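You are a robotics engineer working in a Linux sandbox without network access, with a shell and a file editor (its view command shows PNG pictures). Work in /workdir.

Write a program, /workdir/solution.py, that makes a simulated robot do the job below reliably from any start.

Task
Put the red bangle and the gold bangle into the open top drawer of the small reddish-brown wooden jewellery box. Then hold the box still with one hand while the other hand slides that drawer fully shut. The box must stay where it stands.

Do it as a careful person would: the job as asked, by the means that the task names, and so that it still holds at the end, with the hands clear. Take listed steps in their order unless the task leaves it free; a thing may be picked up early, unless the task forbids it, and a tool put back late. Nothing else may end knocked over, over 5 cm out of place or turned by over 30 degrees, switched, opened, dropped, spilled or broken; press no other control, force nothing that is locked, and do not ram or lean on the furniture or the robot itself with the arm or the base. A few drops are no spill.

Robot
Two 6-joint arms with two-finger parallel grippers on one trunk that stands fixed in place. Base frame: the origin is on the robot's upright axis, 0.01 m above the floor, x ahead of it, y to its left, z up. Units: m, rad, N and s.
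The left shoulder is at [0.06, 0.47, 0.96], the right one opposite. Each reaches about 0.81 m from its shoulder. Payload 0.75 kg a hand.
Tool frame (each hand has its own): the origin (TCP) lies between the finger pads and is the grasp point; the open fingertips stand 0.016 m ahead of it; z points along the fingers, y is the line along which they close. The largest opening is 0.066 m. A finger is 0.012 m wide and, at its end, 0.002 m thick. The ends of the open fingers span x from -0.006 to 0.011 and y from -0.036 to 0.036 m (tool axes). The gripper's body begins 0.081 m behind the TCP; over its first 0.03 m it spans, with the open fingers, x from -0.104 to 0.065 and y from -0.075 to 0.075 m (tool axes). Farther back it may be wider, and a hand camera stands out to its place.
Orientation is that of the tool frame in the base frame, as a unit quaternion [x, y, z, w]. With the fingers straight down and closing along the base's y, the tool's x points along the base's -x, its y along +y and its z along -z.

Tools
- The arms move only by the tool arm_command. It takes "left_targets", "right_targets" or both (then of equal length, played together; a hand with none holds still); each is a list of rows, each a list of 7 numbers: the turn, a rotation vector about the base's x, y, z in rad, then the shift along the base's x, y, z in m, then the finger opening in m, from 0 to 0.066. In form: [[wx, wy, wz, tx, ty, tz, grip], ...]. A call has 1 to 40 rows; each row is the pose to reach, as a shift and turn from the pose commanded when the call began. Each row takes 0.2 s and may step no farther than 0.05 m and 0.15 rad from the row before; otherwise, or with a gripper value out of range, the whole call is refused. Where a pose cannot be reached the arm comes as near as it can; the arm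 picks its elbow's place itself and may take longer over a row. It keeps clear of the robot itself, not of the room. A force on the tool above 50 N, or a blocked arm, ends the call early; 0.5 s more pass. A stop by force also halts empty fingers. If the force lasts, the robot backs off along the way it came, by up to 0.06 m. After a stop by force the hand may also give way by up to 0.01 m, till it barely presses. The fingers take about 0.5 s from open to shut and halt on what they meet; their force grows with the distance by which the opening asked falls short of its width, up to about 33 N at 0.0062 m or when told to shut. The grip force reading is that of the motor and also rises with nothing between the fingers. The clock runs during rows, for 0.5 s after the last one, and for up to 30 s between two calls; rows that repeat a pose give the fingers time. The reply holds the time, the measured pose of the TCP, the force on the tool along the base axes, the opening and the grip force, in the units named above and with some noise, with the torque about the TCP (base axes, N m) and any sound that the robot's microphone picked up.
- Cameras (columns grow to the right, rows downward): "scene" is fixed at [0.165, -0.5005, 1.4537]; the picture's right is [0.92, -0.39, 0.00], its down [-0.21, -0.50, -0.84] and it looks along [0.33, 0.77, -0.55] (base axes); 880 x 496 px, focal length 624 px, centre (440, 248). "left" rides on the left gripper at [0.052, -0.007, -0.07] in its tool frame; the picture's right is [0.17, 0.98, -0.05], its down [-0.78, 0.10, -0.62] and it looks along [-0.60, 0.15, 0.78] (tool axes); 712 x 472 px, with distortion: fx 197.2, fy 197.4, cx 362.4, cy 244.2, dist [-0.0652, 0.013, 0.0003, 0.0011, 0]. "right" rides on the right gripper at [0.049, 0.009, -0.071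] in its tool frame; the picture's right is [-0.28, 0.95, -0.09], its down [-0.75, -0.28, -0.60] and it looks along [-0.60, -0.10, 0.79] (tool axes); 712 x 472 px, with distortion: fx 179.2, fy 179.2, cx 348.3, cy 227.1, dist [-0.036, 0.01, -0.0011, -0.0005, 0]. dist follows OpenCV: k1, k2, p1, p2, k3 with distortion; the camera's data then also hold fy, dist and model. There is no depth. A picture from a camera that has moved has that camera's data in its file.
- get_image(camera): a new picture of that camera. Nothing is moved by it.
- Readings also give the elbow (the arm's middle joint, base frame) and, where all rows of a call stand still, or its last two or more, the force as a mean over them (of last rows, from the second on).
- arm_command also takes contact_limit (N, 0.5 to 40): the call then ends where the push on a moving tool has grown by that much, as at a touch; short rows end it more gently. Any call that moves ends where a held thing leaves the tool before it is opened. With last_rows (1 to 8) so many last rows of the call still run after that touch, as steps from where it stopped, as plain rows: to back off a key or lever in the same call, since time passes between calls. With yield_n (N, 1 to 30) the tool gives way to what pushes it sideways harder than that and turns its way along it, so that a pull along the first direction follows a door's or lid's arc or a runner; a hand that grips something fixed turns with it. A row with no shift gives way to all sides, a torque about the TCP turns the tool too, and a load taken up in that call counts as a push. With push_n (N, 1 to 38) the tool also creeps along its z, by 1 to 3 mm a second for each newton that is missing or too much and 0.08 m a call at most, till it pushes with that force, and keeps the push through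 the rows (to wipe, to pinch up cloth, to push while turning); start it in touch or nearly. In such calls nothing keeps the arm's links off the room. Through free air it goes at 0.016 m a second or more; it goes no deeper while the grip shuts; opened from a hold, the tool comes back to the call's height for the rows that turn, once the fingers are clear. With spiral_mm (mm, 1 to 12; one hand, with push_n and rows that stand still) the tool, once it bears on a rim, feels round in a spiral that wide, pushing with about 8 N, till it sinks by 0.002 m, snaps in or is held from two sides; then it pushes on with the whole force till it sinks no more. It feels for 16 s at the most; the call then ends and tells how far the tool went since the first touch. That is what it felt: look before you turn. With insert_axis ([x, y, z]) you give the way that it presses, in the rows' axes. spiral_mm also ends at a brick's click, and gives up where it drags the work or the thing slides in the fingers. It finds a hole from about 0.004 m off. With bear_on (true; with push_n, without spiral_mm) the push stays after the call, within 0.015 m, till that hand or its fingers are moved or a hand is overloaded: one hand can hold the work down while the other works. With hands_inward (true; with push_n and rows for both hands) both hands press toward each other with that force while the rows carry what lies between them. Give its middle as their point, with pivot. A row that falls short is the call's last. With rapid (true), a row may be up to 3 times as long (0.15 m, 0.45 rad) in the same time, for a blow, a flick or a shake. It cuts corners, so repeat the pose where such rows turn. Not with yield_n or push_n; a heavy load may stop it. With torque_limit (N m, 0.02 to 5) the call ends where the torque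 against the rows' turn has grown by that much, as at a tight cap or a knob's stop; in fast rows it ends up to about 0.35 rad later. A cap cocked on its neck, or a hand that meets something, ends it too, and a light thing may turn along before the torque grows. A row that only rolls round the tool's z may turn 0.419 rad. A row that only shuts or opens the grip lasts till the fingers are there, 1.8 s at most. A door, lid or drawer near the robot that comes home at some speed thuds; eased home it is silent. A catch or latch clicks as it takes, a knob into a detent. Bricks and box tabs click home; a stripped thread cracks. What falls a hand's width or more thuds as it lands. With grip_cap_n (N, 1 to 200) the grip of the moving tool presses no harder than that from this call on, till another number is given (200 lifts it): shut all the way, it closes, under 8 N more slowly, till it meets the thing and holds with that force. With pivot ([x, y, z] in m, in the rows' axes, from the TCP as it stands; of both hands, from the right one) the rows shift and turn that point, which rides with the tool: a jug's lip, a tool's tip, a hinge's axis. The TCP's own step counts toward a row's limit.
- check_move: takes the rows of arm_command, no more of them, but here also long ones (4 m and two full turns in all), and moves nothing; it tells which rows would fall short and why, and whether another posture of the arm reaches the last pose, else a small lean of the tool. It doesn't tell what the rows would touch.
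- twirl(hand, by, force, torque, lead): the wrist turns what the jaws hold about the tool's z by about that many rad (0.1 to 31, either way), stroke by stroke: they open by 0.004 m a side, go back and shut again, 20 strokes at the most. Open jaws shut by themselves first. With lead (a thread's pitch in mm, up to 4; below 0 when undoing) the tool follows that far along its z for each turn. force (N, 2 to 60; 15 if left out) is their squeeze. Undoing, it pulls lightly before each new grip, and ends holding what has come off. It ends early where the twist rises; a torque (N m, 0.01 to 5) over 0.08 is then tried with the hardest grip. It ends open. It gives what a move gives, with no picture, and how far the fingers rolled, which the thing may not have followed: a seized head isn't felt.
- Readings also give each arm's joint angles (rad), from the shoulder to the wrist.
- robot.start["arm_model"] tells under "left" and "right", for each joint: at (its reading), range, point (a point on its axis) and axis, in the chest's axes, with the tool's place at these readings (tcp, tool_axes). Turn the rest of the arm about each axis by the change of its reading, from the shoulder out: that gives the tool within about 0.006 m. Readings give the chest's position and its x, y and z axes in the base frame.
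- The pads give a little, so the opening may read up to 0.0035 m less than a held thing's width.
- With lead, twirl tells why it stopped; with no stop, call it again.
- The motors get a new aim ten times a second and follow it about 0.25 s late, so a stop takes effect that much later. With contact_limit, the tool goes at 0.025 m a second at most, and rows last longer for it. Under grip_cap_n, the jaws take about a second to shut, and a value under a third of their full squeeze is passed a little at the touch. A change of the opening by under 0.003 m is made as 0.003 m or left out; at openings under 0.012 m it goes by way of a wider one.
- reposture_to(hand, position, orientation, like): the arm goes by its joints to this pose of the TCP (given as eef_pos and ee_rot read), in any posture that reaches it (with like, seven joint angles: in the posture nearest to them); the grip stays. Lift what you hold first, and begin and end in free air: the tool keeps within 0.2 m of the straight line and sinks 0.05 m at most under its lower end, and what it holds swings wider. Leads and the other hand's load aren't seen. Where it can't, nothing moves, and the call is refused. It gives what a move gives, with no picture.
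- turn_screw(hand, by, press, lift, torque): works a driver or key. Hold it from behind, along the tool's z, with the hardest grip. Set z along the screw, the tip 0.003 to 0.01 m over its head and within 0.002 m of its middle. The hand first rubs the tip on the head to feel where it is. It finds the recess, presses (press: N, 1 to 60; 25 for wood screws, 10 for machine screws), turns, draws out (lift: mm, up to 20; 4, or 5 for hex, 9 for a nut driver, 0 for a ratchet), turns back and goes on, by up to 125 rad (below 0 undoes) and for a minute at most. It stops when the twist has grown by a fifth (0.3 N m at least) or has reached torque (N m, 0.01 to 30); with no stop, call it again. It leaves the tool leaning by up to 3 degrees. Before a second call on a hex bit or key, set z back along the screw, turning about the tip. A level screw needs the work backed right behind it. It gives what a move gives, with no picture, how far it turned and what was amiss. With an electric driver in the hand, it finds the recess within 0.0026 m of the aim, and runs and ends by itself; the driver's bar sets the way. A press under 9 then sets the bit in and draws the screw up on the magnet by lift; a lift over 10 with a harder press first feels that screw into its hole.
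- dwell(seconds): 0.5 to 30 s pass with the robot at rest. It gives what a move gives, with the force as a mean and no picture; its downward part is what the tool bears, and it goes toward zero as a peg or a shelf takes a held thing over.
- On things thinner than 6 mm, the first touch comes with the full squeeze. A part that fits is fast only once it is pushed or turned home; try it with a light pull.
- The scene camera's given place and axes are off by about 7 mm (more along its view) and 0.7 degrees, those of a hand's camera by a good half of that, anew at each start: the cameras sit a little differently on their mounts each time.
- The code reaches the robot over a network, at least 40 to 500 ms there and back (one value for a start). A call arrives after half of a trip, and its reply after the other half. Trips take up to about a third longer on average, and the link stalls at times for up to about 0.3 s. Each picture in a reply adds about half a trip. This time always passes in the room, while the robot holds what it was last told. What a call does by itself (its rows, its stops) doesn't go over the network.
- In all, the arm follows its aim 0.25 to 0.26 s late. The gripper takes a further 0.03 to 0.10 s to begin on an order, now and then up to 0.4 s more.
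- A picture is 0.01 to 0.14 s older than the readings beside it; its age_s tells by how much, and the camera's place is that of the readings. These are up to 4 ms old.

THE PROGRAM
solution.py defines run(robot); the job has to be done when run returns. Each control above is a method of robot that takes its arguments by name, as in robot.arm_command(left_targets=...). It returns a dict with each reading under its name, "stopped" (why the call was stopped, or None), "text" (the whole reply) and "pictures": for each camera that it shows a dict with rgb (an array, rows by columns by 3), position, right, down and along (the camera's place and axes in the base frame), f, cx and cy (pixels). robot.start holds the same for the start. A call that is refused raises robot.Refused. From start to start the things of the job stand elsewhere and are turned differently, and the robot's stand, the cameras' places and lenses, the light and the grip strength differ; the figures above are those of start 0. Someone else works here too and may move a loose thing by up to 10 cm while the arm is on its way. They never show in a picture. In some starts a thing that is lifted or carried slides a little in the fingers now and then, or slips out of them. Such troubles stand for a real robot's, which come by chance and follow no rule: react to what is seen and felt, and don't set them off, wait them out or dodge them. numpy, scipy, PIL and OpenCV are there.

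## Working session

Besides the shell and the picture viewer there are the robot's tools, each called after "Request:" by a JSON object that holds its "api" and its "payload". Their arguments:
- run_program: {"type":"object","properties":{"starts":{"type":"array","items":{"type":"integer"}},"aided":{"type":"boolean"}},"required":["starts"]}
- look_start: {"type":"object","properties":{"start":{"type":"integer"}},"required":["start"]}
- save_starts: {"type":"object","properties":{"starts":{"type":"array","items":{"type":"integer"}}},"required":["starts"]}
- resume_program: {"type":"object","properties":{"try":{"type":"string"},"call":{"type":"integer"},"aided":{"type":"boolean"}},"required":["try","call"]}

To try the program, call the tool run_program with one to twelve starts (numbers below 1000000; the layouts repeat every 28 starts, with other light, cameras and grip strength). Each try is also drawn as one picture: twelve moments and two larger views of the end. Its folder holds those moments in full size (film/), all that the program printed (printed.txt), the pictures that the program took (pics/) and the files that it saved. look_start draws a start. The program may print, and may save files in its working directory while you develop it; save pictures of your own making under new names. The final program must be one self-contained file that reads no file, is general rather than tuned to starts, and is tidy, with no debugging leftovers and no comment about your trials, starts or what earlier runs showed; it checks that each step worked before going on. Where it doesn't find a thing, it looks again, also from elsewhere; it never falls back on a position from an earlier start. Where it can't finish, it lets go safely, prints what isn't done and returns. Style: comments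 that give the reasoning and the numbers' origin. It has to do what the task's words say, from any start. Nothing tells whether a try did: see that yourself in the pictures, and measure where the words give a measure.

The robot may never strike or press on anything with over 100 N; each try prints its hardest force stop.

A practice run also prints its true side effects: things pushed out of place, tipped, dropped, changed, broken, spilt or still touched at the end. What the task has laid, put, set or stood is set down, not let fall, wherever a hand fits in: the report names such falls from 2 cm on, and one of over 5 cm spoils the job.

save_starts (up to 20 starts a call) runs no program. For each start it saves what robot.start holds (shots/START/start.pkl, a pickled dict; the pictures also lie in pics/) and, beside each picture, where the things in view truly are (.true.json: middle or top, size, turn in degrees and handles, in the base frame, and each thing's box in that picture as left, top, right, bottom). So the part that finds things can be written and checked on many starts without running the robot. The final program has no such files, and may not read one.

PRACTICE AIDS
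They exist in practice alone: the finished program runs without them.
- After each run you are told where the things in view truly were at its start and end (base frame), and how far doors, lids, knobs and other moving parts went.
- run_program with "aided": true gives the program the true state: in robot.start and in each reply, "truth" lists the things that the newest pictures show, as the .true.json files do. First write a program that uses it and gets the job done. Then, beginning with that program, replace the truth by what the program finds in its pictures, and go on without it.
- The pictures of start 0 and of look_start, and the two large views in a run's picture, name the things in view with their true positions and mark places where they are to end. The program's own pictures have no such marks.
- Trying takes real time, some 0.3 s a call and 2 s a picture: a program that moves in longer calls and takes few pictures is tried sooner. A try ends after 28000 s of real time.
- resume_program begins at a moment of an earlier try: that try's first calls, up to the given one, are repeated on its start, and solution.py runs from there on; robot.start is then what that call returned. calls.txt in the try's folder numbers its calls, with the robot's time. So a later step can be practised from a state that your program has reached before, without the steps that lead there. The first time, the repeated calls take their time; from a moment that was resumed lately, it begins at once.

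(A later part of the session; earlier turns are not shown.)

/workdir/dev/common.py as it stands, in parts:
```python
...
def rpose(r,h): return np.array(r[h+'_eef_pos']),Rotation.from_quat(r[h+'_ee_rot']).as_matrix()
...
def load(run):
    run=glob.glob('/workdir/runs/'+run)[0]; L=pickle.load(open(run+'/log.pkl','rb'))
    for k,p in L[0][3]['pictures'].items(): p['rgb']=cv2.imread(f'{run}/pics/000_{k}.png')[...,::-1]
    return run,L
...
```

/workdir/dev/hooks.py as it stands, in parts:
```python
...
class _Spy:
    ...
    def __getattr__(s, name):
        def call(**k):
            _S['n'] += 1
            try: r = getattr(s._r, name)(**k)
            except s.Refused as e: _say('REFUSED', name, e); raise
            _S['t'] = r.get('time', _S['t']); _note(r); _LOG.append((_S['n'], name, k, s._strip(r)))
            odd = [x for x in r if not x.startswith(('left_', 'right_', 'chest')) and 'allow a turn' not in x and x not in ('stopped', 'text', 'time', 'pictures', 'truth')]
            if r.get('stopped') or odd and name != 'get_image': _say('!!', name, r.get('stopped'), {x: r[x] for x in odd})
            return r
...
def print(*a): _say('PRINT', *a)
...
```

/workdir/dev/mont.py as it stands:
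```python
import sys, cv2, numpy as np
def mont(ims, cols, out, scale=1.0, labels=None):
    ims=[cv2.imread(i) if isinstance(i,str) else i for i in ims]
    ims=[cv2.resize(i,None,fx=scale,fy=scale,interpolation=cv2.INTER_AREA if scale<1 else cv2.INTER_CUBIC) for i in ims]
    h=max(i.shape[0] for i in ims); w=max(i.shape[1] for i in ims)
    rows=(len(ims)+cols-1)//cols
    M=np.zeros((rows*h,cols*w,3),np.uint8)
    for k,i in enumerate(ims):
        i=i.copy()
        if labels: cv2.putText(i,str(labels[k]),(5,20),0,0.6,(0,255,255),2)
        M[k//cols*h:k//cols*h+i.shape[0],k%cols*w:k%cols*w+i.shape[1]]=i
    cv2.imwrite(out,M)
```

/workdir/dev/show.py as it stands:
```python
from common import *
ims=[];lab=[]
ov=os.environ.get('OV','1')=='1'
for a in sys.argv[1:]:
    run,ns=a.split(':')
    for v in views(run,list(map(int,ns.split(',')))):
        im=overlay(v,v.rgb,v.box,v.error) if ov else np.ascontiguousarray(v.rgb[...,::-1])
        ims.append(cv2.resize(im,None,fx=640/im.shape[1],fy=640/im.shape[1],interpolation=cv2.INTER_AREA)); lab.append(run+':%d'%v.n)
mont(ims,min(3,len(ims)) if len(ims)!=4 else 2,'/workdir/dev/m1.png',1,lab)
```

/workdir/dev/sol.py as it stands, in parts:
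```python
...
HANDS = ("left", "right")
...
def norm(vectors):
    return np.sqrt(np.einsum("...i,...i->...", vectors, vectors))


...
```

Request:
{"api": "run_program", "payload": {"starts": [0,1,2,4,5,11], "aided": true}}

```text
start 0: the program ran to its end; ended at 112 s after 54 calls; force stops 0; side effects: none; picture: runs/007_start0/film.png
truly, at the start (base frame, m): bangle middle [0.465, 0.284, 0.759], turned 166.0 degrees; jewels drawer4 top [0.517, 0.094, 0.902], turned -33.0 degrees; bangle middle [0.591, -0.025, 0.759], turned 76.0 degrees; jewelry chest middle [0.572, 0.179, 0.851], turned -33.0 degrees; jewelry chest top drawer middle [0.508, 0.08, 0.909], slid to 0.0977 (shut 0.0, open 0.098); jewelry chest third drawer middle [0.561, 0.162, 0.867], slid to 0.0 (shut 0.0, open 0.098); jewelry chest second drawer middle [0.561, 0.162, 0.824], slid to 0.0 (shut 0.0, open 0.098); jewelry chest bottom drawer middle [0.561, 0.162, 0.782], slid to 0.0 (shut 0.0, open 0.098); alarm clock middle [0.569, 0.348, 0.828], turned -10.0 degrees
truly, at the end (base frame, m): bangle middle [0.501, 0.131, 0.906], turned -95.0 degrees; jewels drawer4 top [0.519, 0.093, 0.902], turned -32.0 degrees; bangle middle [0.591, -0.025, 0.759], turned 76.0 degrees; jewelry chest middle [0.572, 0.178, 0.851], turned -32.0 degrees; jewelry chest top drawer middle [0.509, 0.078, 0.909], slid to 0.0976 (shut 0.0, open 0.098); finger ring middle [0.449, 0.088, 0.905], turned -32.0 degrees; finger ring middle [0.489, 0.064, 0.905], turned -33.0 degrees; finger ring middle [0.533, 0.043, 0.905], turned -29.0 degrees; jewelry chest second drawer middle [0.562, 0.161, 0.824], slid to 0.0 (shut 0.0, open 0.098); jewelry chest bottom drawer middle [0.562, 0.161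, 0.782], slid to 0.0001 (shut 0.0, open 0.098); alarm clock middle [0.569, 0.348, 0.828], turned -10.0 degrees; bureau top left drawer middle [0.484, 0.194, 0.591], slid to 0.0 (shut 0.0, open 0.316); television plug middle [0.834, 0.285, 0.899], turned -40.0 degrees
truly, parts that move: jewelry chest top drawer slides from 0 (shut) to 98 (open) mm: 97.7 at the start, 97.3 to 97.7 on the way, 97.6 at the end; jewelry chest third drawer slides from 0 (shut) to 98 (open) mm: 0 at the start, 0 to 0.1 on the way, 0.1 at the end; jewelry chest second drawer slides from 0 (shut) to 98 (open) mm: 0 at the start, 0 to 0 on the way, 0 at the end; jewelry chest bottom drawer slides from 0 (shut) to 98 (open) mm: 0 at the start, 0 to 0.1 on the way, 0.1 at the end; bureau top left drawer slides from 0 (shut) to 316 (open) mm: 0 at the start, 0 to 0 on the way, 0 at the end; bureau middle left drawer slides from 0 (shut) to 316 (open) mm: 0 at the start, 0 to 0 on the way, 0 at the end

start 1: the program ran to its end; ended at 49 s after 31 calls; force stops 0; side effects: bangle was dropped, not set down; bangle was let fall 6 cm into its place; picture: runs/007_start1/film.png
truly, at the start (base frame, m): bangle middle [0.439, 0.154, 0.846], turned -71.0 degrees; jewels drawer4 top [0.577, 0.054, 1.004], turned -32.0 degrees; bangle middle [0.696, -0.169, 0.846], turned 73.0 degrees; jewelry chest middle [0.631, 0.14, 0.947], turned -32.0 degrees; jewelry chest top drawer middle [0.567, 0.037, 1.011], slid to 0.099 (shut 0.0, open 0.108); alarm clock middle [0.557, 0.361, 0.922], turned -24.0 degrees
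truly, at the end (base frame, m): bangle middle [0.528, 0.069, 1.012], turned -56.0 degrees; jewels drawer4 top [0.577, 0.054, 1.004], turned -32.0 degrees; bangle middle [0.696, -0.169, 0.846], turned 73.0 degrees; jewelry chest middle [0.631, 0.14, 0.947], turned -32.0 degrees; jewelry chest top drawer middle [0.567, 0.037, 1.011], slid to 0.099 (shut 0.0, open 0.108); finger ring middle [0.498, 0.049, 1.007], turned -29.0 degrees; finger ring middle [0.559, 0.003, 1.007], turned -48.0 degrees; finger ring middle [0.593, -0.002, 1.007], turned -29.0 degrees; jewelry chest third drawer middle [0.619, 0.121, 0.964], slid to 0.0 (shut 0.0, open 0.108); jewelry chest second drawer middle [0.619, 0.121, 0.918], slid to 0.0 (shut 0.0, open 0.108); jewelry chest bottom drawer middle [0.619, 0.121, 0.871], slid to 0.0 (shut 0.0, open 0.108); alarm clock middle [0.557, 0.361, 0.922], turned -24.0 degrees; television plug middle [0.909, 0.215, 1.0], turned -42.0 degrees; bureau top left drawer middle [0.52, 0.13, 0.66], slid to 0.0 (shut 0.0, open 0.349)
truly, parts that move: jewelry chest top drawer slides from 0 (shut) to 108 (open) mm: 99 at the start, 99 to 99 on the way, 99 at the end; jewelry chest third drawer slides from 0 (shut) to 108 (open) mm: 0 at the start, 0 to 0 on the way, 0 at the end; jewelry chest second drawer slides from 0 (shut) to 108 (open) mm: 0 at the start, 0 to 0 on the way, 0 at the end; jewelry chest bottom drawer slides from 0 (shut) to 108 (open) mm: 0 at the start, 0 to 0 on the way, 0 at the end; bureau top left drawer slides from 0 (shut) to 349 (open) mm: 0 at the start, 0 to 0 on the way, 0 at the end

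start 2: the program ran to its end; ended at 118 s after 71 calls; force stops 1, the hardest at 50 N; side effects: none; picture: runs/007_start2/film.png
truly, at the start (base frame, m): bangle middle [0.423, 0.039, 0.76], turned -78.0 degrees; jewels drawer4 top [0.514, -0.019, 0.901], turned -32.0 degrees; bangle middle [0.618, -0.145, 0.76], turned 66.0 degrees; jewelry chest middle [0.568, 0.065, 0.851], turned -32.0 degrees; jewelry chest top drawer middle [0.505, -0.033, 0.908], slid to 0.0964 (shut 0.0, open 0.096); finger ring middle [0.446, -0.024, 0.904], turned -32.0 degrees; finger ring middle [0.485, -0.048, 0.904], turned -33.0 degrees; finger ring middle [0.528, -0.069, 0.904], turned -29.0 degrees; jewelry chest third drawer middle [0.557, 0.048, 0.866], slid to 0.0 (shut 0.0, open 0.096); jewelry chest second drawer middle [0.557, 0.048, 0.824], slid to 0.0 (shut 0.0, open 0.096)
truly, at the end (base frame, m): bangle middle [0.498, 0.011, 0.905], turned -90.0 degrees; jewels drawer4 top [0.522, -0.021, 0.901], turned -32.0 degrees; bangle middle [0.618, -0.145, 0.76], turned 66.0 degrees; jewelry chest middle [0.575, 0.063, 0.851], turned -32.0 degrees; jewelry chest top drawer middle [0.513, -0.036, 0.908], slid to 0.0964 (shut 0.0, open 0.096); finger ring middle [0.454, -0.028, 0.904], turned -31.0 degrees; finger ring middle [0.494, -0.051, 0.904], turned -33.0 degrees; finger ring middle [0.537, -0.071, 0.904], turned -29.0 degrees; jewelry chest third drawer middle [0.564, 0.046, 0.866], slid to 0.0001 (shut 0.0, open 0.096); jewelry chest second drawer middle [0.564, 0.046, 0.824], slid to 0.0 (shut 0.0, open 0.096); jewelry chest bottom drawer middle [0.564, 0.046, 0.782], slid to 0.0 (shut 0.0, open 0.096); alarm clock middle [0.626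, 0.281, 0.828], turned -86.0 degrees; television plug middle [0.857, 0.115, 0.898], turned -50.0 degrees; bureau top left drawer middle [0.502, 0.09, 0.594], slid to 0.0 (shut 0.0, open 0.312)
truly, parts that move: jewelry chest top drawer slides from 0 (shut) to 96 (open) mm: 96.4 at the start, 96.4 to 96.4 on the way, 96.4 at the end; jewelry chest third drawer slides from 0 (shut) to 96 (open) mm: 0 at the start, 0 to 0.1 on the way, 0.1 at the end; jewelry chest second drawer slides from 0 (shut) to 96 (open) mm: 0 at the start, 0 to 0 on the way, 0 at the end; jewelry chest bottom drawer slides from 0 (shut) to 96 (open) mm: 0 at the start, 0 to 0 on the way, 0 at the end; bureau top left drawer slides from 0 (shut) to 312 (open) mm: 0 at the start, 0 to 0 on the way, 0 at the end; bureau middle left drawer slides from 0 (shut) to 312 (open) mm: 0 at the start, 0 to 0 on the way, 0 at the end

start 4: the program ran to its end; ended at 186 s after 122 calls; force stops 0; side effects: none; picture: runs/007_start4/film.png
truly, at the start (base frame, m): bangle middle [0.553, 0.245, 0.835], turned -146.0 degrees; jewels drawer4 top [0.519, 0.018, 0.991], turned -86.0 degrees; bangle middle [0.513, -0.188, 0.835], turned 121.0 degrees; jewelry chest middle [0.626, 0.025, 0.935], turned -86.0 degrees; jewelry chest top drawer middle [0.5, 0.017, 0.998], slid to 0.104 (shut 0.0, open 0.106); television middle [0.708, -0.599, 1.081], turned -88.0 degrees
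truly, at the end (base frame, m): bangle middle [0.64, 0.067, 0.995], turned 167.0 degrees; bangle middle [0.642, -0.016, 0.995], turned 105.0 degrees; jewelry chest middle [0.626, 0.025, 0.935], turned -86.0 degrees; jewelry chest top drawer middle [0.604, 0.023, 0.998], slid to 0.0 (shut 0.0, open 0.106)
truly, parts that move: jewelry chest top drawer slides from 0 (shut) to 106 (open) mm: 104 at the start, -0 to 104 on the way, 0 at the end; jewelry chest third drawer slides from 0 (shut) to 106 (open) mm: 0 at the start, 0 to 0 on the way, 0 at the end; jewelry chest second drawer slides from 0 (shut) to 106 (open) mm: 0 at the start, 0 to 0 on the way, 0 at the end; jewelry chest bottom drawer slides from 0 (shut) to 106 (open) mm: 0 at the start, 0 to 0 on the way, 0 at the end; bureau top left drawer slides from 0 (shut) to 344 (open) mm: 0 at the start, 0 to 0 on the way, 0 at the end; bureau top centre drawer slides from 0 (shut) to 344 (open) mm: 0 at the start, 0 to 0 on the way, 0 at the end

start 5: the program ran to its end; ended at 172 s after 114 calls; force stops 0; side effects: none; picture: runs/007_start5/film.png
truly, at the start (base frame, m): bangle middle [0.325, 0.112, 0.829], turned 76.0 degrees; jewels drawer4 top [0.543, -0.081, 0.983], turned -43.0 degrees; bangle middle [0.606, -0.238, 0.829], turned 110.0 degrees; jewelry chest middle [0.617, -0.003, 0.928], turned -43.0 degrees; jewelry chest top drawer middle [0.53, -0.095, 0.99], slid to 0.1046 (shut 0.0, open 0.105); finger ring middle [0.547, -0.137, 0.986], turned -40.0 degrees
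truly, at the end (base frame, m): bangle middle [0.597, 0.038, 0.987], turned 64.0 degrees; jewels drawer4 top [0.614, -0.005, 0.983], turned -44.0 degrees; bangle middle [0.645, -0.023, 0.987], turned 92.0 degrees; jewelry chest middle [0.617, -0.003, 0.928], turned -44.0 degrees; jewelry chest top drawer middle [0.602, -0.018, 0.99], slid to 0.0 (shut 0.0, open 0.105)
truly, parts that move: jewelry chest top drawer slides from 0 (shut) to 105 (open) mm: 104.6 at the start, -0 to 104.6 on the way, 0 at the end; jewelry chest third drawer slides from 0 (shut) to 105 (open) mm: 0 at the start, 0 to 0 on the way, 0 at the end; jewelry chest second drawer slides from 0 (shut) to 105 (open) mm: 0 at the start, 0 to 0 on the way, 0 at the end; jewelry chest bottom drawer slides from 0 (shut) to 105 (open) mm: 0 at the start, 0 to 0 on the way, 0 at the end; bureau top left drawer slides from 0 (shut) to 339 (open) mm: 0 at the start, 0 to 0 on the way, 0 at the end; bureau top centre drawer slides from 0 (shut) to 339 (open) mm: 0 at the start, 0 to 0 on the way, 0 at the end

start 11: the program ran to its end; ended at 190 s after 110 calls; force stops 0; side effects: none; picture: runs/007_start11/film.png
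truly, at the start (base frame, m): bangle middle [0.391, -0.092, 0.773], turned 54.0 degrees; jewels drawer4 top [0.367, -0.313, 0.915], turned -83.0 degrees; bangle middle [0.446, -0.532, 0.773], turned 118.0 degrees; jewelry chest middle [0.466, -0.301, 0.864], turned -83.0 degrees; jewelry chest top drawer middle [0.349, -0.315, 0.922], slid to 0.0973 (shut 0.0, open 0.097); finger ring middle [0.336, -0.356, 0.918], turned -80.0 degrees; finger ring middle [0.325, -0.309, 0.918], turned -84.0 degrees; finger ring middle [0.319, -0.263, 0.918], turned -83.0 degrees; jewelry chest third drawer middle [0.446, -0.304, 0.879], slid to 0.0 (shut 0.0, open 0.097); jewelry chest second drawer middle [0.446, -0.304, 0.837], slid to 0.0 (shut 0.0, open 0.097); jewelry chest bottom drawer middle [0.446, -0.304, 0.795], slid to 0.0 (shut 0.0, open 0.097)
truly, at the end (base frame, m): jewels drawer4 top [0.463, -0.301, 0.915], turned -83.0 degrees; jewelry chest middle [0.466, -0.301, 0.864], turned -83.0 degrees; jewelry chest top drawer middle [0.446, -0.303, 0.922], slid to 0.0 (shut 0.0, open 0.097); jewelry chest third drawer middle [0.446, -0.303, 0.879], slid to 0.0 (shut 0.0, open 0.097); jewelry chest second drawer middle [0.446, -0.303, 0.837], slid to 0.0 (shut 0.0, open 0.097); jewelry chest bottom drawer middle [0.446, -0.303, 0.795], slid to 0.0 (shut 0.0, open 0.097)
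truly, parts that move: jewelry chest top drawer slides from 0 (shut) to 97 (open) mm: 97.3 at the start, -0 to 97.3 on the way, 0 at the end; jewelry chest third drawer slides from 0 (shut) to 97 (open) mm: 0 at the start, 0 to 0 on the way, 0 at the end; jewelry chest second drawer slides from 0 (shut) to 97 (open) mm: 0 at the start, 0 to 0 on the way, 0 at the end; jewelry chest bottom drawer slides from 0 (shut) to 97 (open) mm: 0 at the start, 0 to 0 on the way, 0 at the end; bureau top left drawer slides from 0 (shut) to 315 (open) mm: 0 at the start, 0 to 0 on the way, 0 at the end; bureau middle left drawer slides from 0 (shut) to 315 (open) mm: 0 at the start, 0 to 0 on the way, 0 at the end; bureau top centre drawer slides from 0 (shut) to 315 (open) mm: 0 at the start, 0 to 0 on the way, 0 at the end; bureau middle centre drawer slides from 0 (shut) to 315 (open) mm: 0 at the start, 0 to 0 on the way, 0 at the end
```

```bash
cd /workdir; cat > dev/lg.sh <<'EOF'
#!/bin/bash
# usage: lg.sh run [from [to]]
awk -v a=${2:-0} -v b=${3:-9999} '/^ *[0-9]+ +[0-9.]+ /{n=$1} n>=a && n<=b' /workdir/runs/$1/log.txt | grep -v 'rings$' | grep -v '^  *[~^]*$' | grep -v 'in new$\|out = old' | sed 's/true bangles/T/; s/  */ /g' | cut -c1-${W:-210}
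EOF
chmod +x dev/lg.sh; dev/lg.sh 007_start1 14; echo; dev/lg.sh 007_start0 26; tail -qn1 runs/007*/log.txt
```

```text
 14 20.6 view right ok 0.42 157 boxerr [15.0 6.9 -3.1 -0.4 -1.1 0.4] cam [0.1 -0.7 -9.5 0.5 -0.8 0.2] T [-164 -96 7]t0 [194 -220 7]t0
 14 20.6 rings [-161 -96 4] 0.97/0.92 [200 -215 4] 0.87/-0.24 [331 201 4] 0.54/-0.08 [318 206 4] 0.48/-0.12
 14 20.6 == pick red
 15 26.4 travel right [1 1 1] q [0.00 -0.21 1.44 0.01 1.90 -0.00] bias [-2 6 -4 4 1 -3] open 0.066
 16 31.3 travel left [-0 1 -0] q [-0.87 0.49 1.66 0.67 0.51 -1.03] bias [1 2 -3 -3 1 4] open 0.036
 17 31.3 view left NO 0.34 30 boxerr [15.0 6.9 -3.1 -0.4 -1.1 0.4] cam [0.0 0.0 0.0 0.0 0.0 0.0] T [-164 -96 7]t0 [194 -220 7]t0
 17 31.3 rings [-165 -95 5] 0.97/1.16 [-168 146 2] 0.45/0.03 [-172 126 4] 0.44/0.04 [-172 180 4] 0.43/-0.01
 18 32.8 glide left [-0 -1 1] F [1 -1 6]
 19 32.8 view left NO 0.00 0 boxerr [15.0 6.9 -3.1 -0.4 -1.1 0.4] cam [0.0 0.0 0.0 0.0 0.0 0.0] T [-164 -96 7]t0 [194 -220 7]t0
 19 32.8 rings [-166 -95 4] 0.97/0.93 [-169 142 4] 0.62/-0.00 [-149 144 3] 0.53/-0.01 [-124 165 4] 0.48/0.01
 20 34.2 glide left [-0 -0 -0] F [1 -2 6]
 24 37.4 feel left exp 11.7 went 7.5 [0 -0 -1][1 -2 6][0 0 -0][1 -2 5][1 -0 1][-1 1 8][1 -1 5][-3 1 11]
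 24 37.4 touched gap 4.2
 25 38.4 grip left 0 0.006 32.7
 26 40.6 glide left [1 -0 -2] F [3 -3 -8]
 26 40.6 == put_in red
 27 40.6 view left NO 0.27 24 boxerr [15.0 6.7 -1.5 -0.4 -1.2 0.5] cam [-0.1 0.2 0.0 1.8 0.3 1.6] T [-158 -103 51]t1 [194 -220 5]t0
 27 40.6 held [5.5 32.4 12.7] -> [3.6 32.0 19.4] tilt 5 at [-158 -99 43] score 0.82/0.75 open 0.006
 28 44.9 travel left [2 4 1] q [-0.85 0.80 0.54 0.35 1.16 -0.55] bias [-3 -1 4 9 -7 -8] open 0.0036
 29 44.9 view left NO 0.33 87 boxerr [15.0 6.7 -1.5 -0.4 -1.2 0.5] cam [-0.1 0.2 0.0 1.6 -0.1 1.9] T [-41 -116 214]t25 [194 -220 5]t0
 29 44.9 held [3.6 32.0 19.4] -> [7.9 26.9 22.4] tilt 22 at [-40 -118 206] score 0.78/0.48 open 0.0036
 29 44.9 PRINT the red bangle cannot go into the drawer as it is held
 29 44.9 == recover
 30 46.9 glide left [3 2 0] F [-1 1 2]
 30 46.9 == pick red
 30 46.9 PRINT the left arm has no free way
 30 46.9 == recover
 31 49.4 !! arm_command stopped in row 8 (left hand): the held thing left the tool; the commanded pose is now the measured one {'stopped in row 8 (left hand)': 'the held thing left the tool; the commanded pose 
 31 49.4 PRINT axes, step, within=0.008)
 File "solution.py", line 739, in glide
 self.follow(self.line(self.joints, position, axes), step)
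 File "solution.py", line 719, in follow
 self.send(np.c_[turn_of(axes @ start_axes.T), position - start,
 np.full(len(part), self.grip)])
 File "solution.py", line 675, in send
 raise Failed(f"the {self.hand} arm stopped: {trouble}")
<run_path>.Failed: the left arm stopped: stopped in row 8 (left hand): the held thing left the tool; the commanded pose is now the measured one

 31 49.4 real 83 cpu 6

 26 53.5 grip left 0 0.0064 32.7
 27 55.7 glide left [-1 2 -1] F [-3 1 -9]
 27 55.7 == put_in red
 28 55.7 view left ok 0.67 23 boxerr [3.1 -4.7 -0.3 -0.3 -1.1 -0.3] cam [0.8 -0.2 -2.7 -3.6 4.1 1.1] T [-156 31 53]t0 [124 -160 3]t0
 28 55.7 held [6.3 29.4 12.7] -> [6.4 29.6 13.6] tilt 4 at [-153 33 52] score 0.84/0.82 open 0.0064
 30 64.1 travel left [-3 -3 -1] q [-0.94 1.00 0.49 0.51 1.53 -1.23] bias [0 -1 5 -3 -2 4] open 0.0064
 31 64.1 view left ok 0.69 105 boxerr [1.6 -2.5 0.2 -0.1 -1.3 -0.5] cam [0.6 -0.8 -4.3 -0.2 -2.1 -2.0] T [-38 -129 208]t3 [126 -161 3]t0
 31 64.1 held [6.4 29.6 13.6] -> [8.7 28.9 14.5] tilt 1 at [-38 -133 207] score 0.73/-0.07 open 0.0064
 33 67.7 glide left [-1 -0 -4][-0 0 -1] F [-5 6 -10]
 35 70.7 glide left [1 -1 4][-0 -0 0] F [19 -27 2]
 37 74.0 glide left [0 -0 3][1 1 -1] F [11 -14 3]
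 40 77.5 feel left exp 8.9 went 7.0 [0 0 2][3 -5 4][0 -1 -1][3 -4 7][1 -1 2][7 -9 11]
 41 78.7 grip left 0.017 0.0171 0.0
 42 80.8 glide left [-1 1 0] F [-0 2 -8]
 43 82.8 glide left [-2 -0 -3] F [-18 26 -7]
 44 82.8 view left ok 0.74 105 boxerr [2.0 -1.4 0.2 -1.2 -1.3 -0.1] cam [0.6 -0.5 -4.2 -0.1 -1.3 -2.2] T [-37 -79 152]t0 [126 -162 3]t0
 44 82.8 rings [123 -164 4] 0.96/-0.68 [351 15 3] 0.43/-0.14 [92 -119 4] 0.41/-0.31
 44 82.8 rings [-37 -80 150] 0.88/0.06 [-37 -92 157] 0.70/0.05 [-23 -75 152] 0.53/-0.14
 44 82.8 == pick gold
 44 82.8 PRINT no hand can take the gold bangle to the drawer
 44 82.8 == recover
 45 85.7 glide left [-1 -1 -1] F [-18 25 -8]
 45 85.7 == pick gold
 45 85.7 PRINT no hand can take the gold bangle to the drawer
 45 85.7 == recover
 48 94.4 glide left [-6 8 -40][-7 7 -46][-5 8 -45] F [10 -14 0]
 48 94.4 == pick gold
 48 94.4 PRINT no hand can take the gold bangle to the drawer
 48 94.4 == recover
 51 103.2 glide left [-5 9 -38][-6 8 -42][-7 9 -43] F [1 -3 -5]
 51 103.2 == pick gold
 51 103.2 PRINT no hand can take the gold bangle to the drawer
 51 103.2 == recover
 54 111.6 glide left [-6 8 -34][-7 9 -38][-6 8 -37] F [-1 2 -5]
 54 111.6 PRINT ack (most recent call last):
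 File "solution.py", line 1611, in run
 try: _run(_Spy(robot))
 File "solution.py", line 1528, in run
 Job(robot).do()
 File "solution.py", line 1517, in do
 self.look_at(arm, world.tray_places(0.02))
 File "solution.py", line 1306, in look_at
 self.travel(arm, Planner(self.world, arm).viewpoint(targets, seed))
 File "solution.py", line 1298, in travel
 arm.follow(Planner(self.world, arm).route(goal, held), 0.025)
 File "solution.py", line 1144, in route
 raise Failed(f"the {arm.hand} arm has no free way")
<run_path>.Failed: the left arm has no free way

 54 111.6 real 177 cpu 8
 54 111.6 real 177 cpu 8
 31  49.4 real 83 cpu 6
110 189.7 real 354 cpu 14
 71 117.7 real 210 cpu 12
122 186.2 real 334 cpu 14
114 171.9 real 327 cpu 13
```

```bash
cd /workdir && dev/lg.sh 007_start1 0 13 | grep view; echo; dev/lg.sh 007_start2 14 60 | grep -v rings; for s in 4 5 11; do echo; dev/lg.sh 007_start$s | grep 'push' | awk '{printf "(%s %s %s)",$5,$6,$7}'; echo;  dev/lg.sh 007_start$s | grep '!!\|held\|touched' | cut -c1-150;  dev/lg.sh 007_start$s | grep view | tail -2 | cut -c1-80; done; python dev/show.py 007_start1:7,9,12,14,27,29
```

```text
 5 3.2 view scene ok 0.77 201 boxerr [13.0 7.8 -4.2 -0.2 -1.2 0.4] cam [0.2 -0.1 0.1 0.0 0.2 -0.3] T [-162 -95 8]t0 [195 -220 8]t0
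 7 8.3 view left NO 0.29 152 boxerr [13.0 7.8 -4.2 -0.2 -1.2 0.4] cam [0.0 0.0 0.0 0.0 0.0 0.0] T [-162 -95 8]t0 [195 -220 8]t0
 9 10.1 view left NO 0.29 119 boxerr [13.0 7.8 -4.2 -0.2 -1.2 0.4] cam [0.0 0.0 0.0 0.0 0.0 0.0] T [-162 -95 8]t0 [195 -220 8]t0
 12 18.4 view right ok 0.51 71 boxerr [14.6 0.6 -4.1 -0.4 -1.4 0.0] cam [0.4 0.1 -8.2 -2.2 1.3 0.4] T [-167 -91 7]t0 [191 -215 7]t0

 14 28.5 view right ok 0.64 183 boxerr [0.6 -0.9 -4.8 0.2 -0.5 0.3] cam [0.1 0.7 -2.7 6.1 -5.5 -6.8] T [-112 -101 8]t0 [156 -154 8]t0
 14 28.5 == pick red
 15 35.2 travel right [-0 -0 -1] q [1.13 1.19 0.71 -0.58 1.24 -1.43] bias [-3 -1 5 1 -5 -4] open 0.036
 16 35.2 view right NO 0.51 27 boxerr [0.6 -0.9 -4.8 0.2 -0.5 0.3] cam [-0.3 0.2 -2.8 6.6 -2.1 -5.7] T [-112 -101 8]t0 [156 -154 8]t0 [-40 -17 27]t0
 17 36.7 glide right [2 -1 -0] F [-13 -24 5]
 18 36.7 view right ok 0.50 29 boxerr [2.4 -0.8 -4.4 0.1 -0.5 0.2] cam [0.3 -0.5 -3.1 2.1 -3.6 -6.6] T [-113 -102 8]t0 [155 -154 8]t0 [-41 -18 27]t0
 19 38.1 glide right [-1 0 1] F [-13 -28 5]
 24 42.1 feel right exp 12.8 went 3.8 [1 3 1][0 -1 3][1 3 3][1 2 5][1 4 6][-9 -15 9][1 4 9][-1 1 9][2 4 11][-14 -24 13]
 24 42.1 touched gap 9.1
 25 43.1 grip right 0 0.0064 28.5
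 26 45.4 glide right [-2 2 -1] F [6 12 -7]
 26 45.4 == put_in red
 27 45.4 view right NO 0.49 29 boxerr [0.3 0.2 -2.2 1.1 -1.0 0.2] cam [0.1 -0.6 -3.2 -1.1 -2.5 -3.3] T [-118 -96 56]t1 [157 -156 5]t0 [-39 -16 25]t0
 27 45.4 held [-0.0 -29.1 12.8] -> [1.8 -30.1 18.1] tilt 11 at [-116 -93 51] score 0.80/1.12 open 0.0062
 27 45.4 PRINT the right arm has no free way
 27 45.4 == recover
 28 47.7 glide right [-1 -0 -1] F [-1 -2 -9]
 28 47.7 == pick red
 29 50.5 !! arm_command stopped in row 10 (right hand): the force on the tool passed its limit at 50 N (the readings are from after the stop); the commanded pose is now the measured one {'stops so far': '1, the
 29 50.5 PRINT the right arm stopped: stopped in row 10 (right hand): the force on the tool passed its limit at 50 N (the readings are from after the stop); the commanded pose is now the measured one
 29 50.5 == recover
 30 51.9 !! arm_command None {'stops so far': '1, the hardest at 50 N'}
 31 52.9 !! arm_command None {'stops so far': '1, the hardest at 50 N'}
 31 52.9 glide right [-3 1 -11][-2 -0 -7] F [-2 -4 -9]
 31 52.9 == pick red
 32 53.7 !! reposture_to stopped (right hand): the held thing left the tool; the commanded pose is now the measured one {'heard': 'thud', 'stops so far': '1, the hardest at 50 N', 'stopped (right hand)': 'the h
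 33 59.3 !! arm_command None {'stops so far': '1, the hardest at 50 N'}
 33 59.3 travel right [5 1 25] q [1.04 0.28 1.78 -0.51 0.67 1.88] bias [-8 -0 30 -23 -30 17] open 0.0
 34 59.3 view right ok 0.58 170 boxerr [-5.3 1.0 -2.5 0.3 -1.2 0.5] cam [0.5 0.8 -2.7 7.3 -6.1 -7.2] T [-159 -15 6]t0 [156 -156 6]t0
 35 65.6 !! arm_command None {'stops so far': '1, the hardest at 50 N'}
 35 65.6 travel right [3 -6 8] q [0.02 -0.20 1.40 -0.05 1.92 0.05] bias [-17 -7 30 8 -30 -12] open 0.0
 36 70.6 !! arm_command None {'stops so far': '1, the hardest at 50 N'}
 36 70.6 travel left [3 -1 -4] q [-0.66 0.65 1.64 -0.59 0.61 1.41] bias [2 -7 9 -26 -2 20] open 0.036
 37 70.6 view left ok 0.42 57 boxerr [-6.0 0.6 -3.0 0.4 -1.1 0.4] cam [0.6 -1.9 -2.8 3.3 4.5 0.8] T [-159 -14 6]t0 [156 -155 6]t0
 38 72.3 !! arm_command None {'stops so far': '1, the hardest at 50 N'}
 39 73.3 !! arm_command None {'stops so far': '1, the hardest at 50 N'}
 40 74.1 !! arm_command None {'stops so far': '1, the hardest at 50 N'}
 40 74.1 glide left [2 1 -3][0 1 -3][1 1 -2] F [12 -8 -8]
 41 74.1 view left ok 0.43 44 boxerr [-5.7 0.2 -2.9 0.3 -1.1 0.4] cam [0.3 -1.8 -2.8 2.8 4.1 1.8] T [-160 -14 6]t0 [155 -155 6]t0
 42 75.8 !! arm_command None {'stops so far': '1, the hardest at 50 N'}
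 42 75.8 glide left [1 2 1] F [-8 5 6]
 43 76.6 !! arm_command None {'stops so far': '1, the hardest at 50 N'}
 44 77.4 !! arm_command None {'stops so far': '1, the hardest at 50 N'}
 45 78.2 !! arm_command None {'stops so far': '1, the hardest at 50 N'}
 46 79.0 !! arm_command None {'stops so far': '1, the hardest at 50 N'}
 47 79.8 !! arm_command None {'stops so far': '1, the hardest at 50 N'}
 48 80.6 !! arm_command None {'stops so far': '1, the hardest at 50 N'}
 48 80.6 feel left exp 12.7 went 14.5 [1 0 1][-6 5 6][1 1 1][-3 3 6][1 1 -1][-8 5 6][0 2 -2][-8 7 6][2 2 1][-10 7 9][2 2 3][-12 11 13]
 48 80.6 touched gap -1.8
 49 81.8 !! arm_command None {'stops so far': '1, the hardest at 50 N'}
 49 81.8 grip left 0 0.0062 28.2
 50 83.8 !! arm_command None {'stops so far': '1, the hardest at 50 N'}
 50 83.8 glide left [0 0 -2] F [-0 -1 -10]
 50 83.8 == put_in red
 51 83.8 view left ok 0.63 25 boxerr [-5.4 0.3 -3.4 0.3 -1.1 0.3] cam [0.6 -1.7 -2.9 2.3 3.8 2.5] T [-162 -10 58]t2 [155 -155 7]t0
 51 83.8 held [6.3 29.0 12.7] -> [8.2 28.3 12.4] tilt 4 at [-165 -11 52] score 0.83/0.82 open 0.0062
 52 89.5 !! arm_command None {'stops so far': '1, the hardest at 50 N'}
 52 89.5 travel left [-5 2 -1] q [-0.99 0.97 0.53 0.29 1.13 -0.72] bias [-4 -18 22 2 -16 -0] open 0.0062
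 53 89.5 view left ok 0.52 142 boxerr [-5.4 0.8 -3.3 0.7 -1.0 0.2] cam [2.8 0.9 -1.8 8.1 2.3 3.7] T [-43 -121 215]t10 [154 -156 6]t0
 53 89.5 held [8.2 28.3 12.4] -> [6.9 29.5 13.3] tilt 6 at [-47 -124 209] score 0.70/0.16 open 0.0062
 54 91.0 !! arm_command None {'stops so far': '1, the hardest at 50 N'}
 54 91.0 glide left [-0 1 -1] F [-19 25 -7]
 55 93.0 !! arm_command None {'stops so far': '1, the hardest at 50 N'}
 55 93.0 glide left [1 1 -2] F [18 -28 1]
 56 94.4 !! arm_command None {'stops so far': '1, the hardest at 50 N'}
 56 94.4 glide left [-1 -0 -0] F [17 -24 1]
 57 95.6 !! arm_command None {'stops so far': '1, the hardest at 50 N'}
 58 96.8 !! arm_command None {'stops so far': '1, the hardest at 50 N'}
 59 98.0 !! arm_command None {'stops so far': '1, the hardest at 50 N'}
 60 98.9 !! arm_command None {'stops so far': '1, the hardest at 50 N'}

(-91.6 0.0 10.9)(-69.9 0.0 12.7)(-50.3 0.0 12.2)(-29.0 0.0 13.6)(-9.1 0.0 14.7)(-6.2 0.0 13.8)(-5.1 0.1 14.8)(-4.1 0.2 15.3)(-4.0 1.1 15.7)(-3.7 2.0 16.9)(-4.0 3.4 19.4)
 26 39.6 touched gap 1.3
 29 42.8 held [6.1 32.0 12.4] -> [10.1 33.1 11.6] tilt 2 at [-205 -60 48] score 0.87/0.98 open 0.0067
 31 47.2 held [10.1 33.1 11.6] -> [10.9 32.8 10.5] tilt 3 at [-36 -125 209] score 0.77/0.16 open 0.0067
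 58 85.4 touched gap 3.0
 61 88.4 held [0.2 32.0 12.5] -> [1.7 32.9 13.4] tilt 2 at [187 -116 49] score 0.79/-0.46 open 0.0075
 65 100.9 held [1.7 32.9 13.4] -> [2.1 34.8 17.2] tilt 3 at [41 -121 208] score 0.82/-1.12 open 0.0076
120 181.2 view right ok 0.58 127 boxerr [1.6 -0.8 -0.3 -0.8 -1.2 -1.1] cam [-0.2
122 186.2 view scene ok 0.55 128 boxerr [1.4 -0.8 -0.3 -0.9 -1.2 -1.3] cam [0.4 

(-94.3 0.0 16.1)(-73.2 0.0 17.5)(-52.8 0.0 17.8)(-31.5 0.0 19.7)(-9.9 0.0 20.2)(-7.8 0.0 14.8)(-7.1 0.4 21.6)(-5.2 0.0 21.2)(-3.7 0.0 21.3)(-2.7 0.1 27.4)(-2.3 0.8 30.9)
 25 35.3 touched gap 3.3
 28 38.6 held [6.2 31.8 12.4] -> [6.9 28.8 13.4] tilt 2 at [-271 -108 48] score 0.89/1.25 open 0.0059
 30 42.5 held [6.9 28.8 13.4] -> [7.2 28.1 13.8] tilt 1 at [-37 -120 207] score 0.78/0.36 open 0.0059
 53 71.8 touched gap 2.4
 56 75.1 held [0.1 31.7 12.6] -> [-0.3 31.8 16.0] tilt 10 at [150 -173 45] score 0.85/-0.39 open 0.0068
 58 78.7 held [-0.3 31.8 16.0] -> [-1.6 32.5 19.6] tilt 8 at [36 -118 204] score 0.86/-1.23 open 0.0066
 62 91.7 held [-1.6 32.5 19.6] -> [-2.4 33.4 19.5] tilt 0 at [41 -122 212] score 0.86/-0.87 open 0.0066
112 166.4 view right ok 0.46 183 boxerr [-0.0 2.4 -2.7 0.7 -1.0 0.2] cam [-1.2 1
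114 171.9 view scene ok 0.74 128 boxerr [-0.2 2.9 -2.8 0.6 -1.0 0.2] cam [-0.1 -

(-87.3 0.0 2.2)(-68.1 0.0 3.8)(-48.1 0.0 3.8)(-27.8 0.0 3.1)(-7.2 0.0 5.1)(-6.0 0.0 5.1)(-3.2 0.0 5.2)(-2.8 0.7 4.4)(-1.7 0.7 4.6)(-2.0 2.2 3.5)(-1.5 2.8 5.1)(-1.6 4.0 7.0)
 27 47.5 touched gap -1.6
 30 50.9 held [-0.6 -29.4 12.4] -> [3.1 -27.2 16.9] tilt 5 at [-216 -57 50] score 0.82/1.07 open 0.0064
 32 55.4 held [3.1 -27.2 16.9] -> [5.0 -25.6 16.5] tilt 3 at [-35 -112 211] score 0.78/0.52 open 0.0064
 54 92.2 touched gap 1.7
 57 95.3 held [-0.6 29.4 12.4] -> [-1.8 30.8 12.4] tilt 2 at [237 -50 52] score 0.80/-0.50 open 0.0053
 59 99.7 held [-1.8 30.8 12.4] -> [-2.0 30.1 14.3] tilt 3 at [38 -122 209] score 0.81/-1.57 open 0.0053
107 181.4 view left ok 0.61 59 boxerr [-2.0 -3.4 -2.0 -0.2 -1.0 -1.3] cam [-0.6 
110 189.7 view scene ok 0.65 73 boxerr [-2.0 -3.4 -2.1 -0.5 -1.0 -1.2] cam [-0.5
```

View /workdir/dev/m1.png

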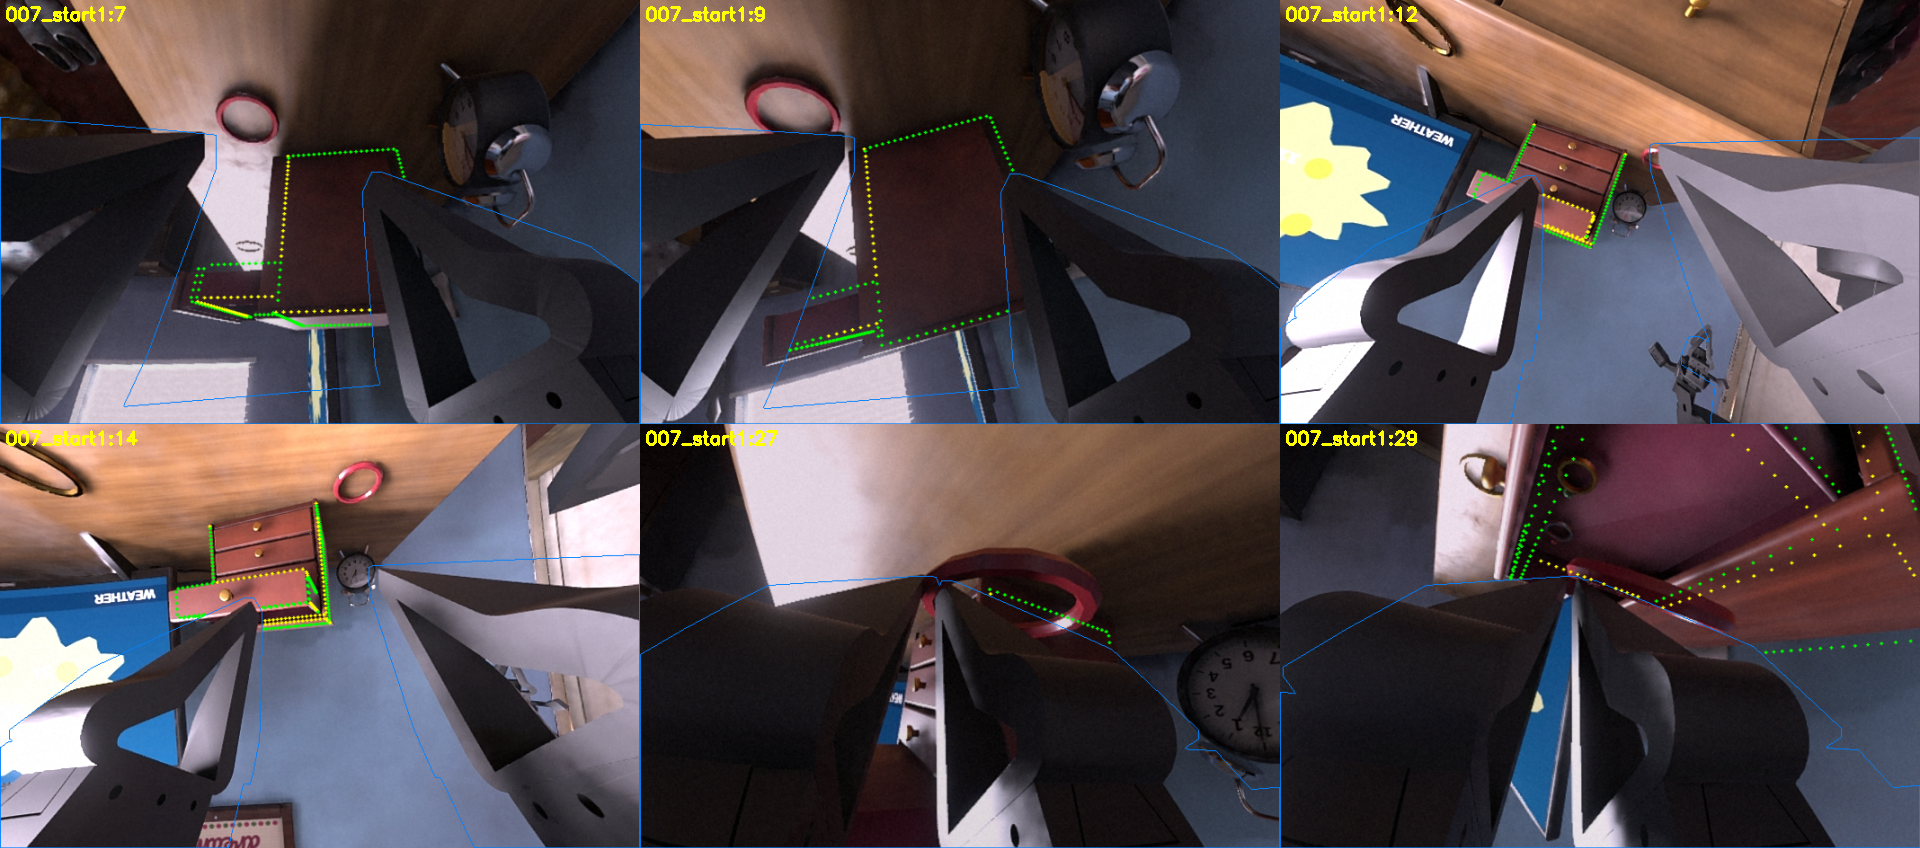

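```bash
cd /workdir && sed -i "s/and 'allow a turn' not in x/and 'allow a turn' not in x and not x.startswith('stop')/" dev/hooks.py && cat > dev/t_held.py <<'EOF'
from common import *
for a in sys.argv[1:]:
  for f in sorted(glob.glob('runs/'+a)):
    run,L=load(f[5:]); line=''
    for n,kind,k,r in L:
        if kind in('arm_command','dwell','reposture_to') and r.get('truth'):
            for h in HANDS:
                P,R=rpose(r,h)
                for t in r['truth']:
                    if t['name']=='bangle' and norm(t['centre']-P)<.05 and r[h+'_opening']<.012:
                        c=(t['centre']-P)@R*1e3; line+=' %d@%.0f(%.0f %.0f %.0f t%d o%.1f)'%(n,r['time'],*c,t['tilt'],r[h+'_opening']*1e3)
    print(f,line)
EOF
python dev/t_held.py '00[67]*'
```

```text
runs/006_start10  27@50(-1 -22 12 t1 o5.7) 28@52(-0 -23 12 t1 o5.7) 30@58(2 -35 11 t67 o5.7) 31@62(-8 -29 9 t44 o5.7) 32@67(-3 -26 11 t10 o5.7) 34@68(-3 -26 11 t11 o5.7) 35@71(-3 -27 10 t11 o5.7) 36@72(-3 -27 10 t11 o5.7) 37@74(-4 -26 11 t12 o5.7) 38@76(-2 -26 11 t12 o5.7) 39@78(-3 -26 11 t12 o5.7) 40@79(-3 -26 10 t12 o5.7) 41@80(-2 -26 10 t11 o5.7) 42@81(-3 -26 10 t12 o5.5) 43@82(-3 -26 10 t12 o5.5) 60@105(-2 30 11 t0 o5.7) 61@107(-2 30 12 t0 o5.5) 63@112(-4 32 12 t1 o5.5) 65@114(-4 32 12 t3 o5.5) 66@115(-3 32 12 t2 o5.5) 67@116(-4 32 12 t3 o5.5) 68@118(-4 32 12 t3 o5.5) 69@119(-4 33 13 t3 o5.5) 70@120(-4 32 12 t2 o5.5) 71@122(-3 32 12 t3 o5.5) 72@123(18 -38 26 t0 o5.5) 72@123(-4 32 12 t3 o5.5) 73@124(-4 32 12 t2 o5.5) 74@125(-3 32 12 t3 o5.5) 75@126(-3 32 12 t3 o5.5) 76@127(-3 32 10 t5 o5.5) 77@128(-3 31 10 t6 o5.5) 78@129(23 -39 20 t0 o5.5) 78@129(-3 32 10 t6 o5.5) 79@130(22 -38 20 t0 o5.5) 79@130(-2 32 10 t7 o5.5)
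runs/007_start0  26@54(6 28 15 t0 o6.4) 27@56(6 29 14 t0 o6.4) 29@60(6 28 14 t25 o6.4) 30@64(6 29 14 t3 o6.4) 32@66(7 29 13 t4 o6.4) 33@68(7 29 14 t4 o6.4) 34@70(6 29 13 t4 o6.4) 35@71(7 28 14 t4 o6.4) 36@73(7 29 14 t4 o6.4) 37@74(6 29 14 t4 o6.4) 38@75(6 29 14 t4 o6.4) 39@76(6 29 14 t4 o6.4) 40@78(7 29 14 t4 o6.4)
runs/007_start1  25@38(3 26 14 t1 o6.0) 26@41(1 27 15 t2 o6.0) 28@45(5 29 18 t25 o3.6) 30@47(6 31 18 t25 o3.3)
runs/007_start11  28@49(12 -35 13 t0 o6.4) 29@51(12 -35 13 t1 o6.4) 31@55(14 -28 16 t2 o6.4) 33@57(15 -29 16 t4 o6.4) 34@59(15 -29 15 t5 o6.4) 35@61(13 -29 16 t5 o6.2) 36@62(13 -29 16 t5 o6.2) 37@63(13 -30 16 t5 o6.2) 38@64(13 -30 16 t4 o6.2) 39@65(14 -30 15 t3 o6.2) 55@93(5 21 16 t0 o5.3) 56@95(2 22 17 t1 o5.3) 58@100(-7 31 15 t0 o5.3) 60@101(-6 32 16 t2 o5.3) 61@103(-6 32 16 t2 o5.3) 62@105(-4 30 16 t2 o5.3) 63@106(-5 30 16 t2 o5.3) 64@107(-4 29 16 t2 o5.3) 65@108(-4 30 16 t2 o5.3) 66@109(-4 29 16 t3 o5.3)
runs/007_start2  25@43(-2 -28 12 t1 o6.4) 26@45(-1 -28 12 t1 o6.2) 28@48(-1 -28 13 t1 o6.2) 29@50(-2 -29 15 t29 o6.2) 30@52(-12 -27 19 t41 o6.2) 31@53(-14 -26 20 t44 o6.0) 49@82(9 35 8 t2 o6.2) 50@84(8 34 8 t2 o6.2) 52@90(8 30 14 t10 o6.2) 54@91(7 30 13 t7 o6.2) 55@93(7 31 13 t7 o6.2) 56@94(7 31 12 t7 o6.2) 57@96(7 31 13 t7 o6.2) 58@97(7 31 12 t7 o6.2) 59@98(7 31 13 t7 o6.2) 60@99(7 32 13 t7 o6.2) 61@100(7 31 12 t6 o6.2) 62@100(6 31 12 t5 o6.2) 63@101(7 31 11 t4 o6.2)
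runs/007_start4  27@41(8 37 13 t0 o6.7) 28@43(8 36 13 t0 o6.7) 30@47(9 34 12 t1 o6.7) 32@49(8 33 11 t4 o6.7) 33@51(8 34 11 t4 o6.7) 34@52(8 34 11 t4 o6.7) 35@54(8 34 10 t4 o6.7) 36@56(8 34 11 t5 o6.7) 37@56(7 33 11 t5 o6.7) 38@57(8 34 11 t5 o6.7) 39@58(8 34 11 t4 o6.7) 40@59(8 34 10 t5 o6.7) 41@60(8 34 11 t3 o6.7) 42@60(8 34 10 t2 o6.7) 59@86(-1 37 13 t0 o7.5) 60@88(-1 37 13 t0 o7.5) 62@93(-1 30 12 t55 o7.6) 63@97(5 32 13 t69 o7.5) 64@101(-1 36 16 t7 o7.6) 66@102(-2 37 15 t8 o7.6) 67@105(-2 37 15 t9 o7.6) 68@106(-2 37 16 t7 o7.6) 69@108(-2 37 16 t8 o7.6) 70@110(-1 37 15 t8 o7.6) 71@110(-2 37 15 t8 o7.6) 72@111(-2 37 16 t8 o7.6) 73@112(-2 37 16 t8 o7.6) 74@113(-2 38 15 t8 o7.6) 75@114(-2 38 15 t8 o7.6)
runs/007_start5  26@36(8 29 13 t1 o5.9) 27@39(8 28 14 t0 o5.9) 29@42(10 29 13 t1 o5.9) 31@44(11 29 13 t1 o5.8) 32@46(10 29 13 t2 o5.8) 33@48(11 30 14 t1 o5.9) 34@49(10 29 14 t1 o5.8) 35@50(10 29 14 t1 o5.8) 36@50(10 29 14 t1 o5.8) 37@51(10 29 14 t1 o5.9) 54@73(-2 30 14 t0 o6.8) 55@75(-2 31 15 t0 o6.8) 57@79(-5 32 15 t10 o6.6) 59@83(-3 29 16 t72 o6.6) 60@88(-1 33 15 t70 o6.6) 61@92(-4 34 15 t19 o6.6) 63@93(-5 33 14 t19 o6.6) 64@95(-4 34 15 t19 o6.6) 65@96(-9 -39 6 t0 o6.7) 65@96(-4 34 14 t19 o6.7) 66@98(-10 -39 5 t0 o6.7) 66@98(-4 34 14 t19 o6.7) 67@98(-10 -38 5 t0 o6.7) 67@98(-4 34 14 t19 o6.7) 68@99(-10 -39 5 t0 o6.7) 68@99(-3 34 14 t18 o6.7) 69@100(-9 -39 3 t0 o6.7) 69@100(-4 34 14 t17 o6.7)
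```

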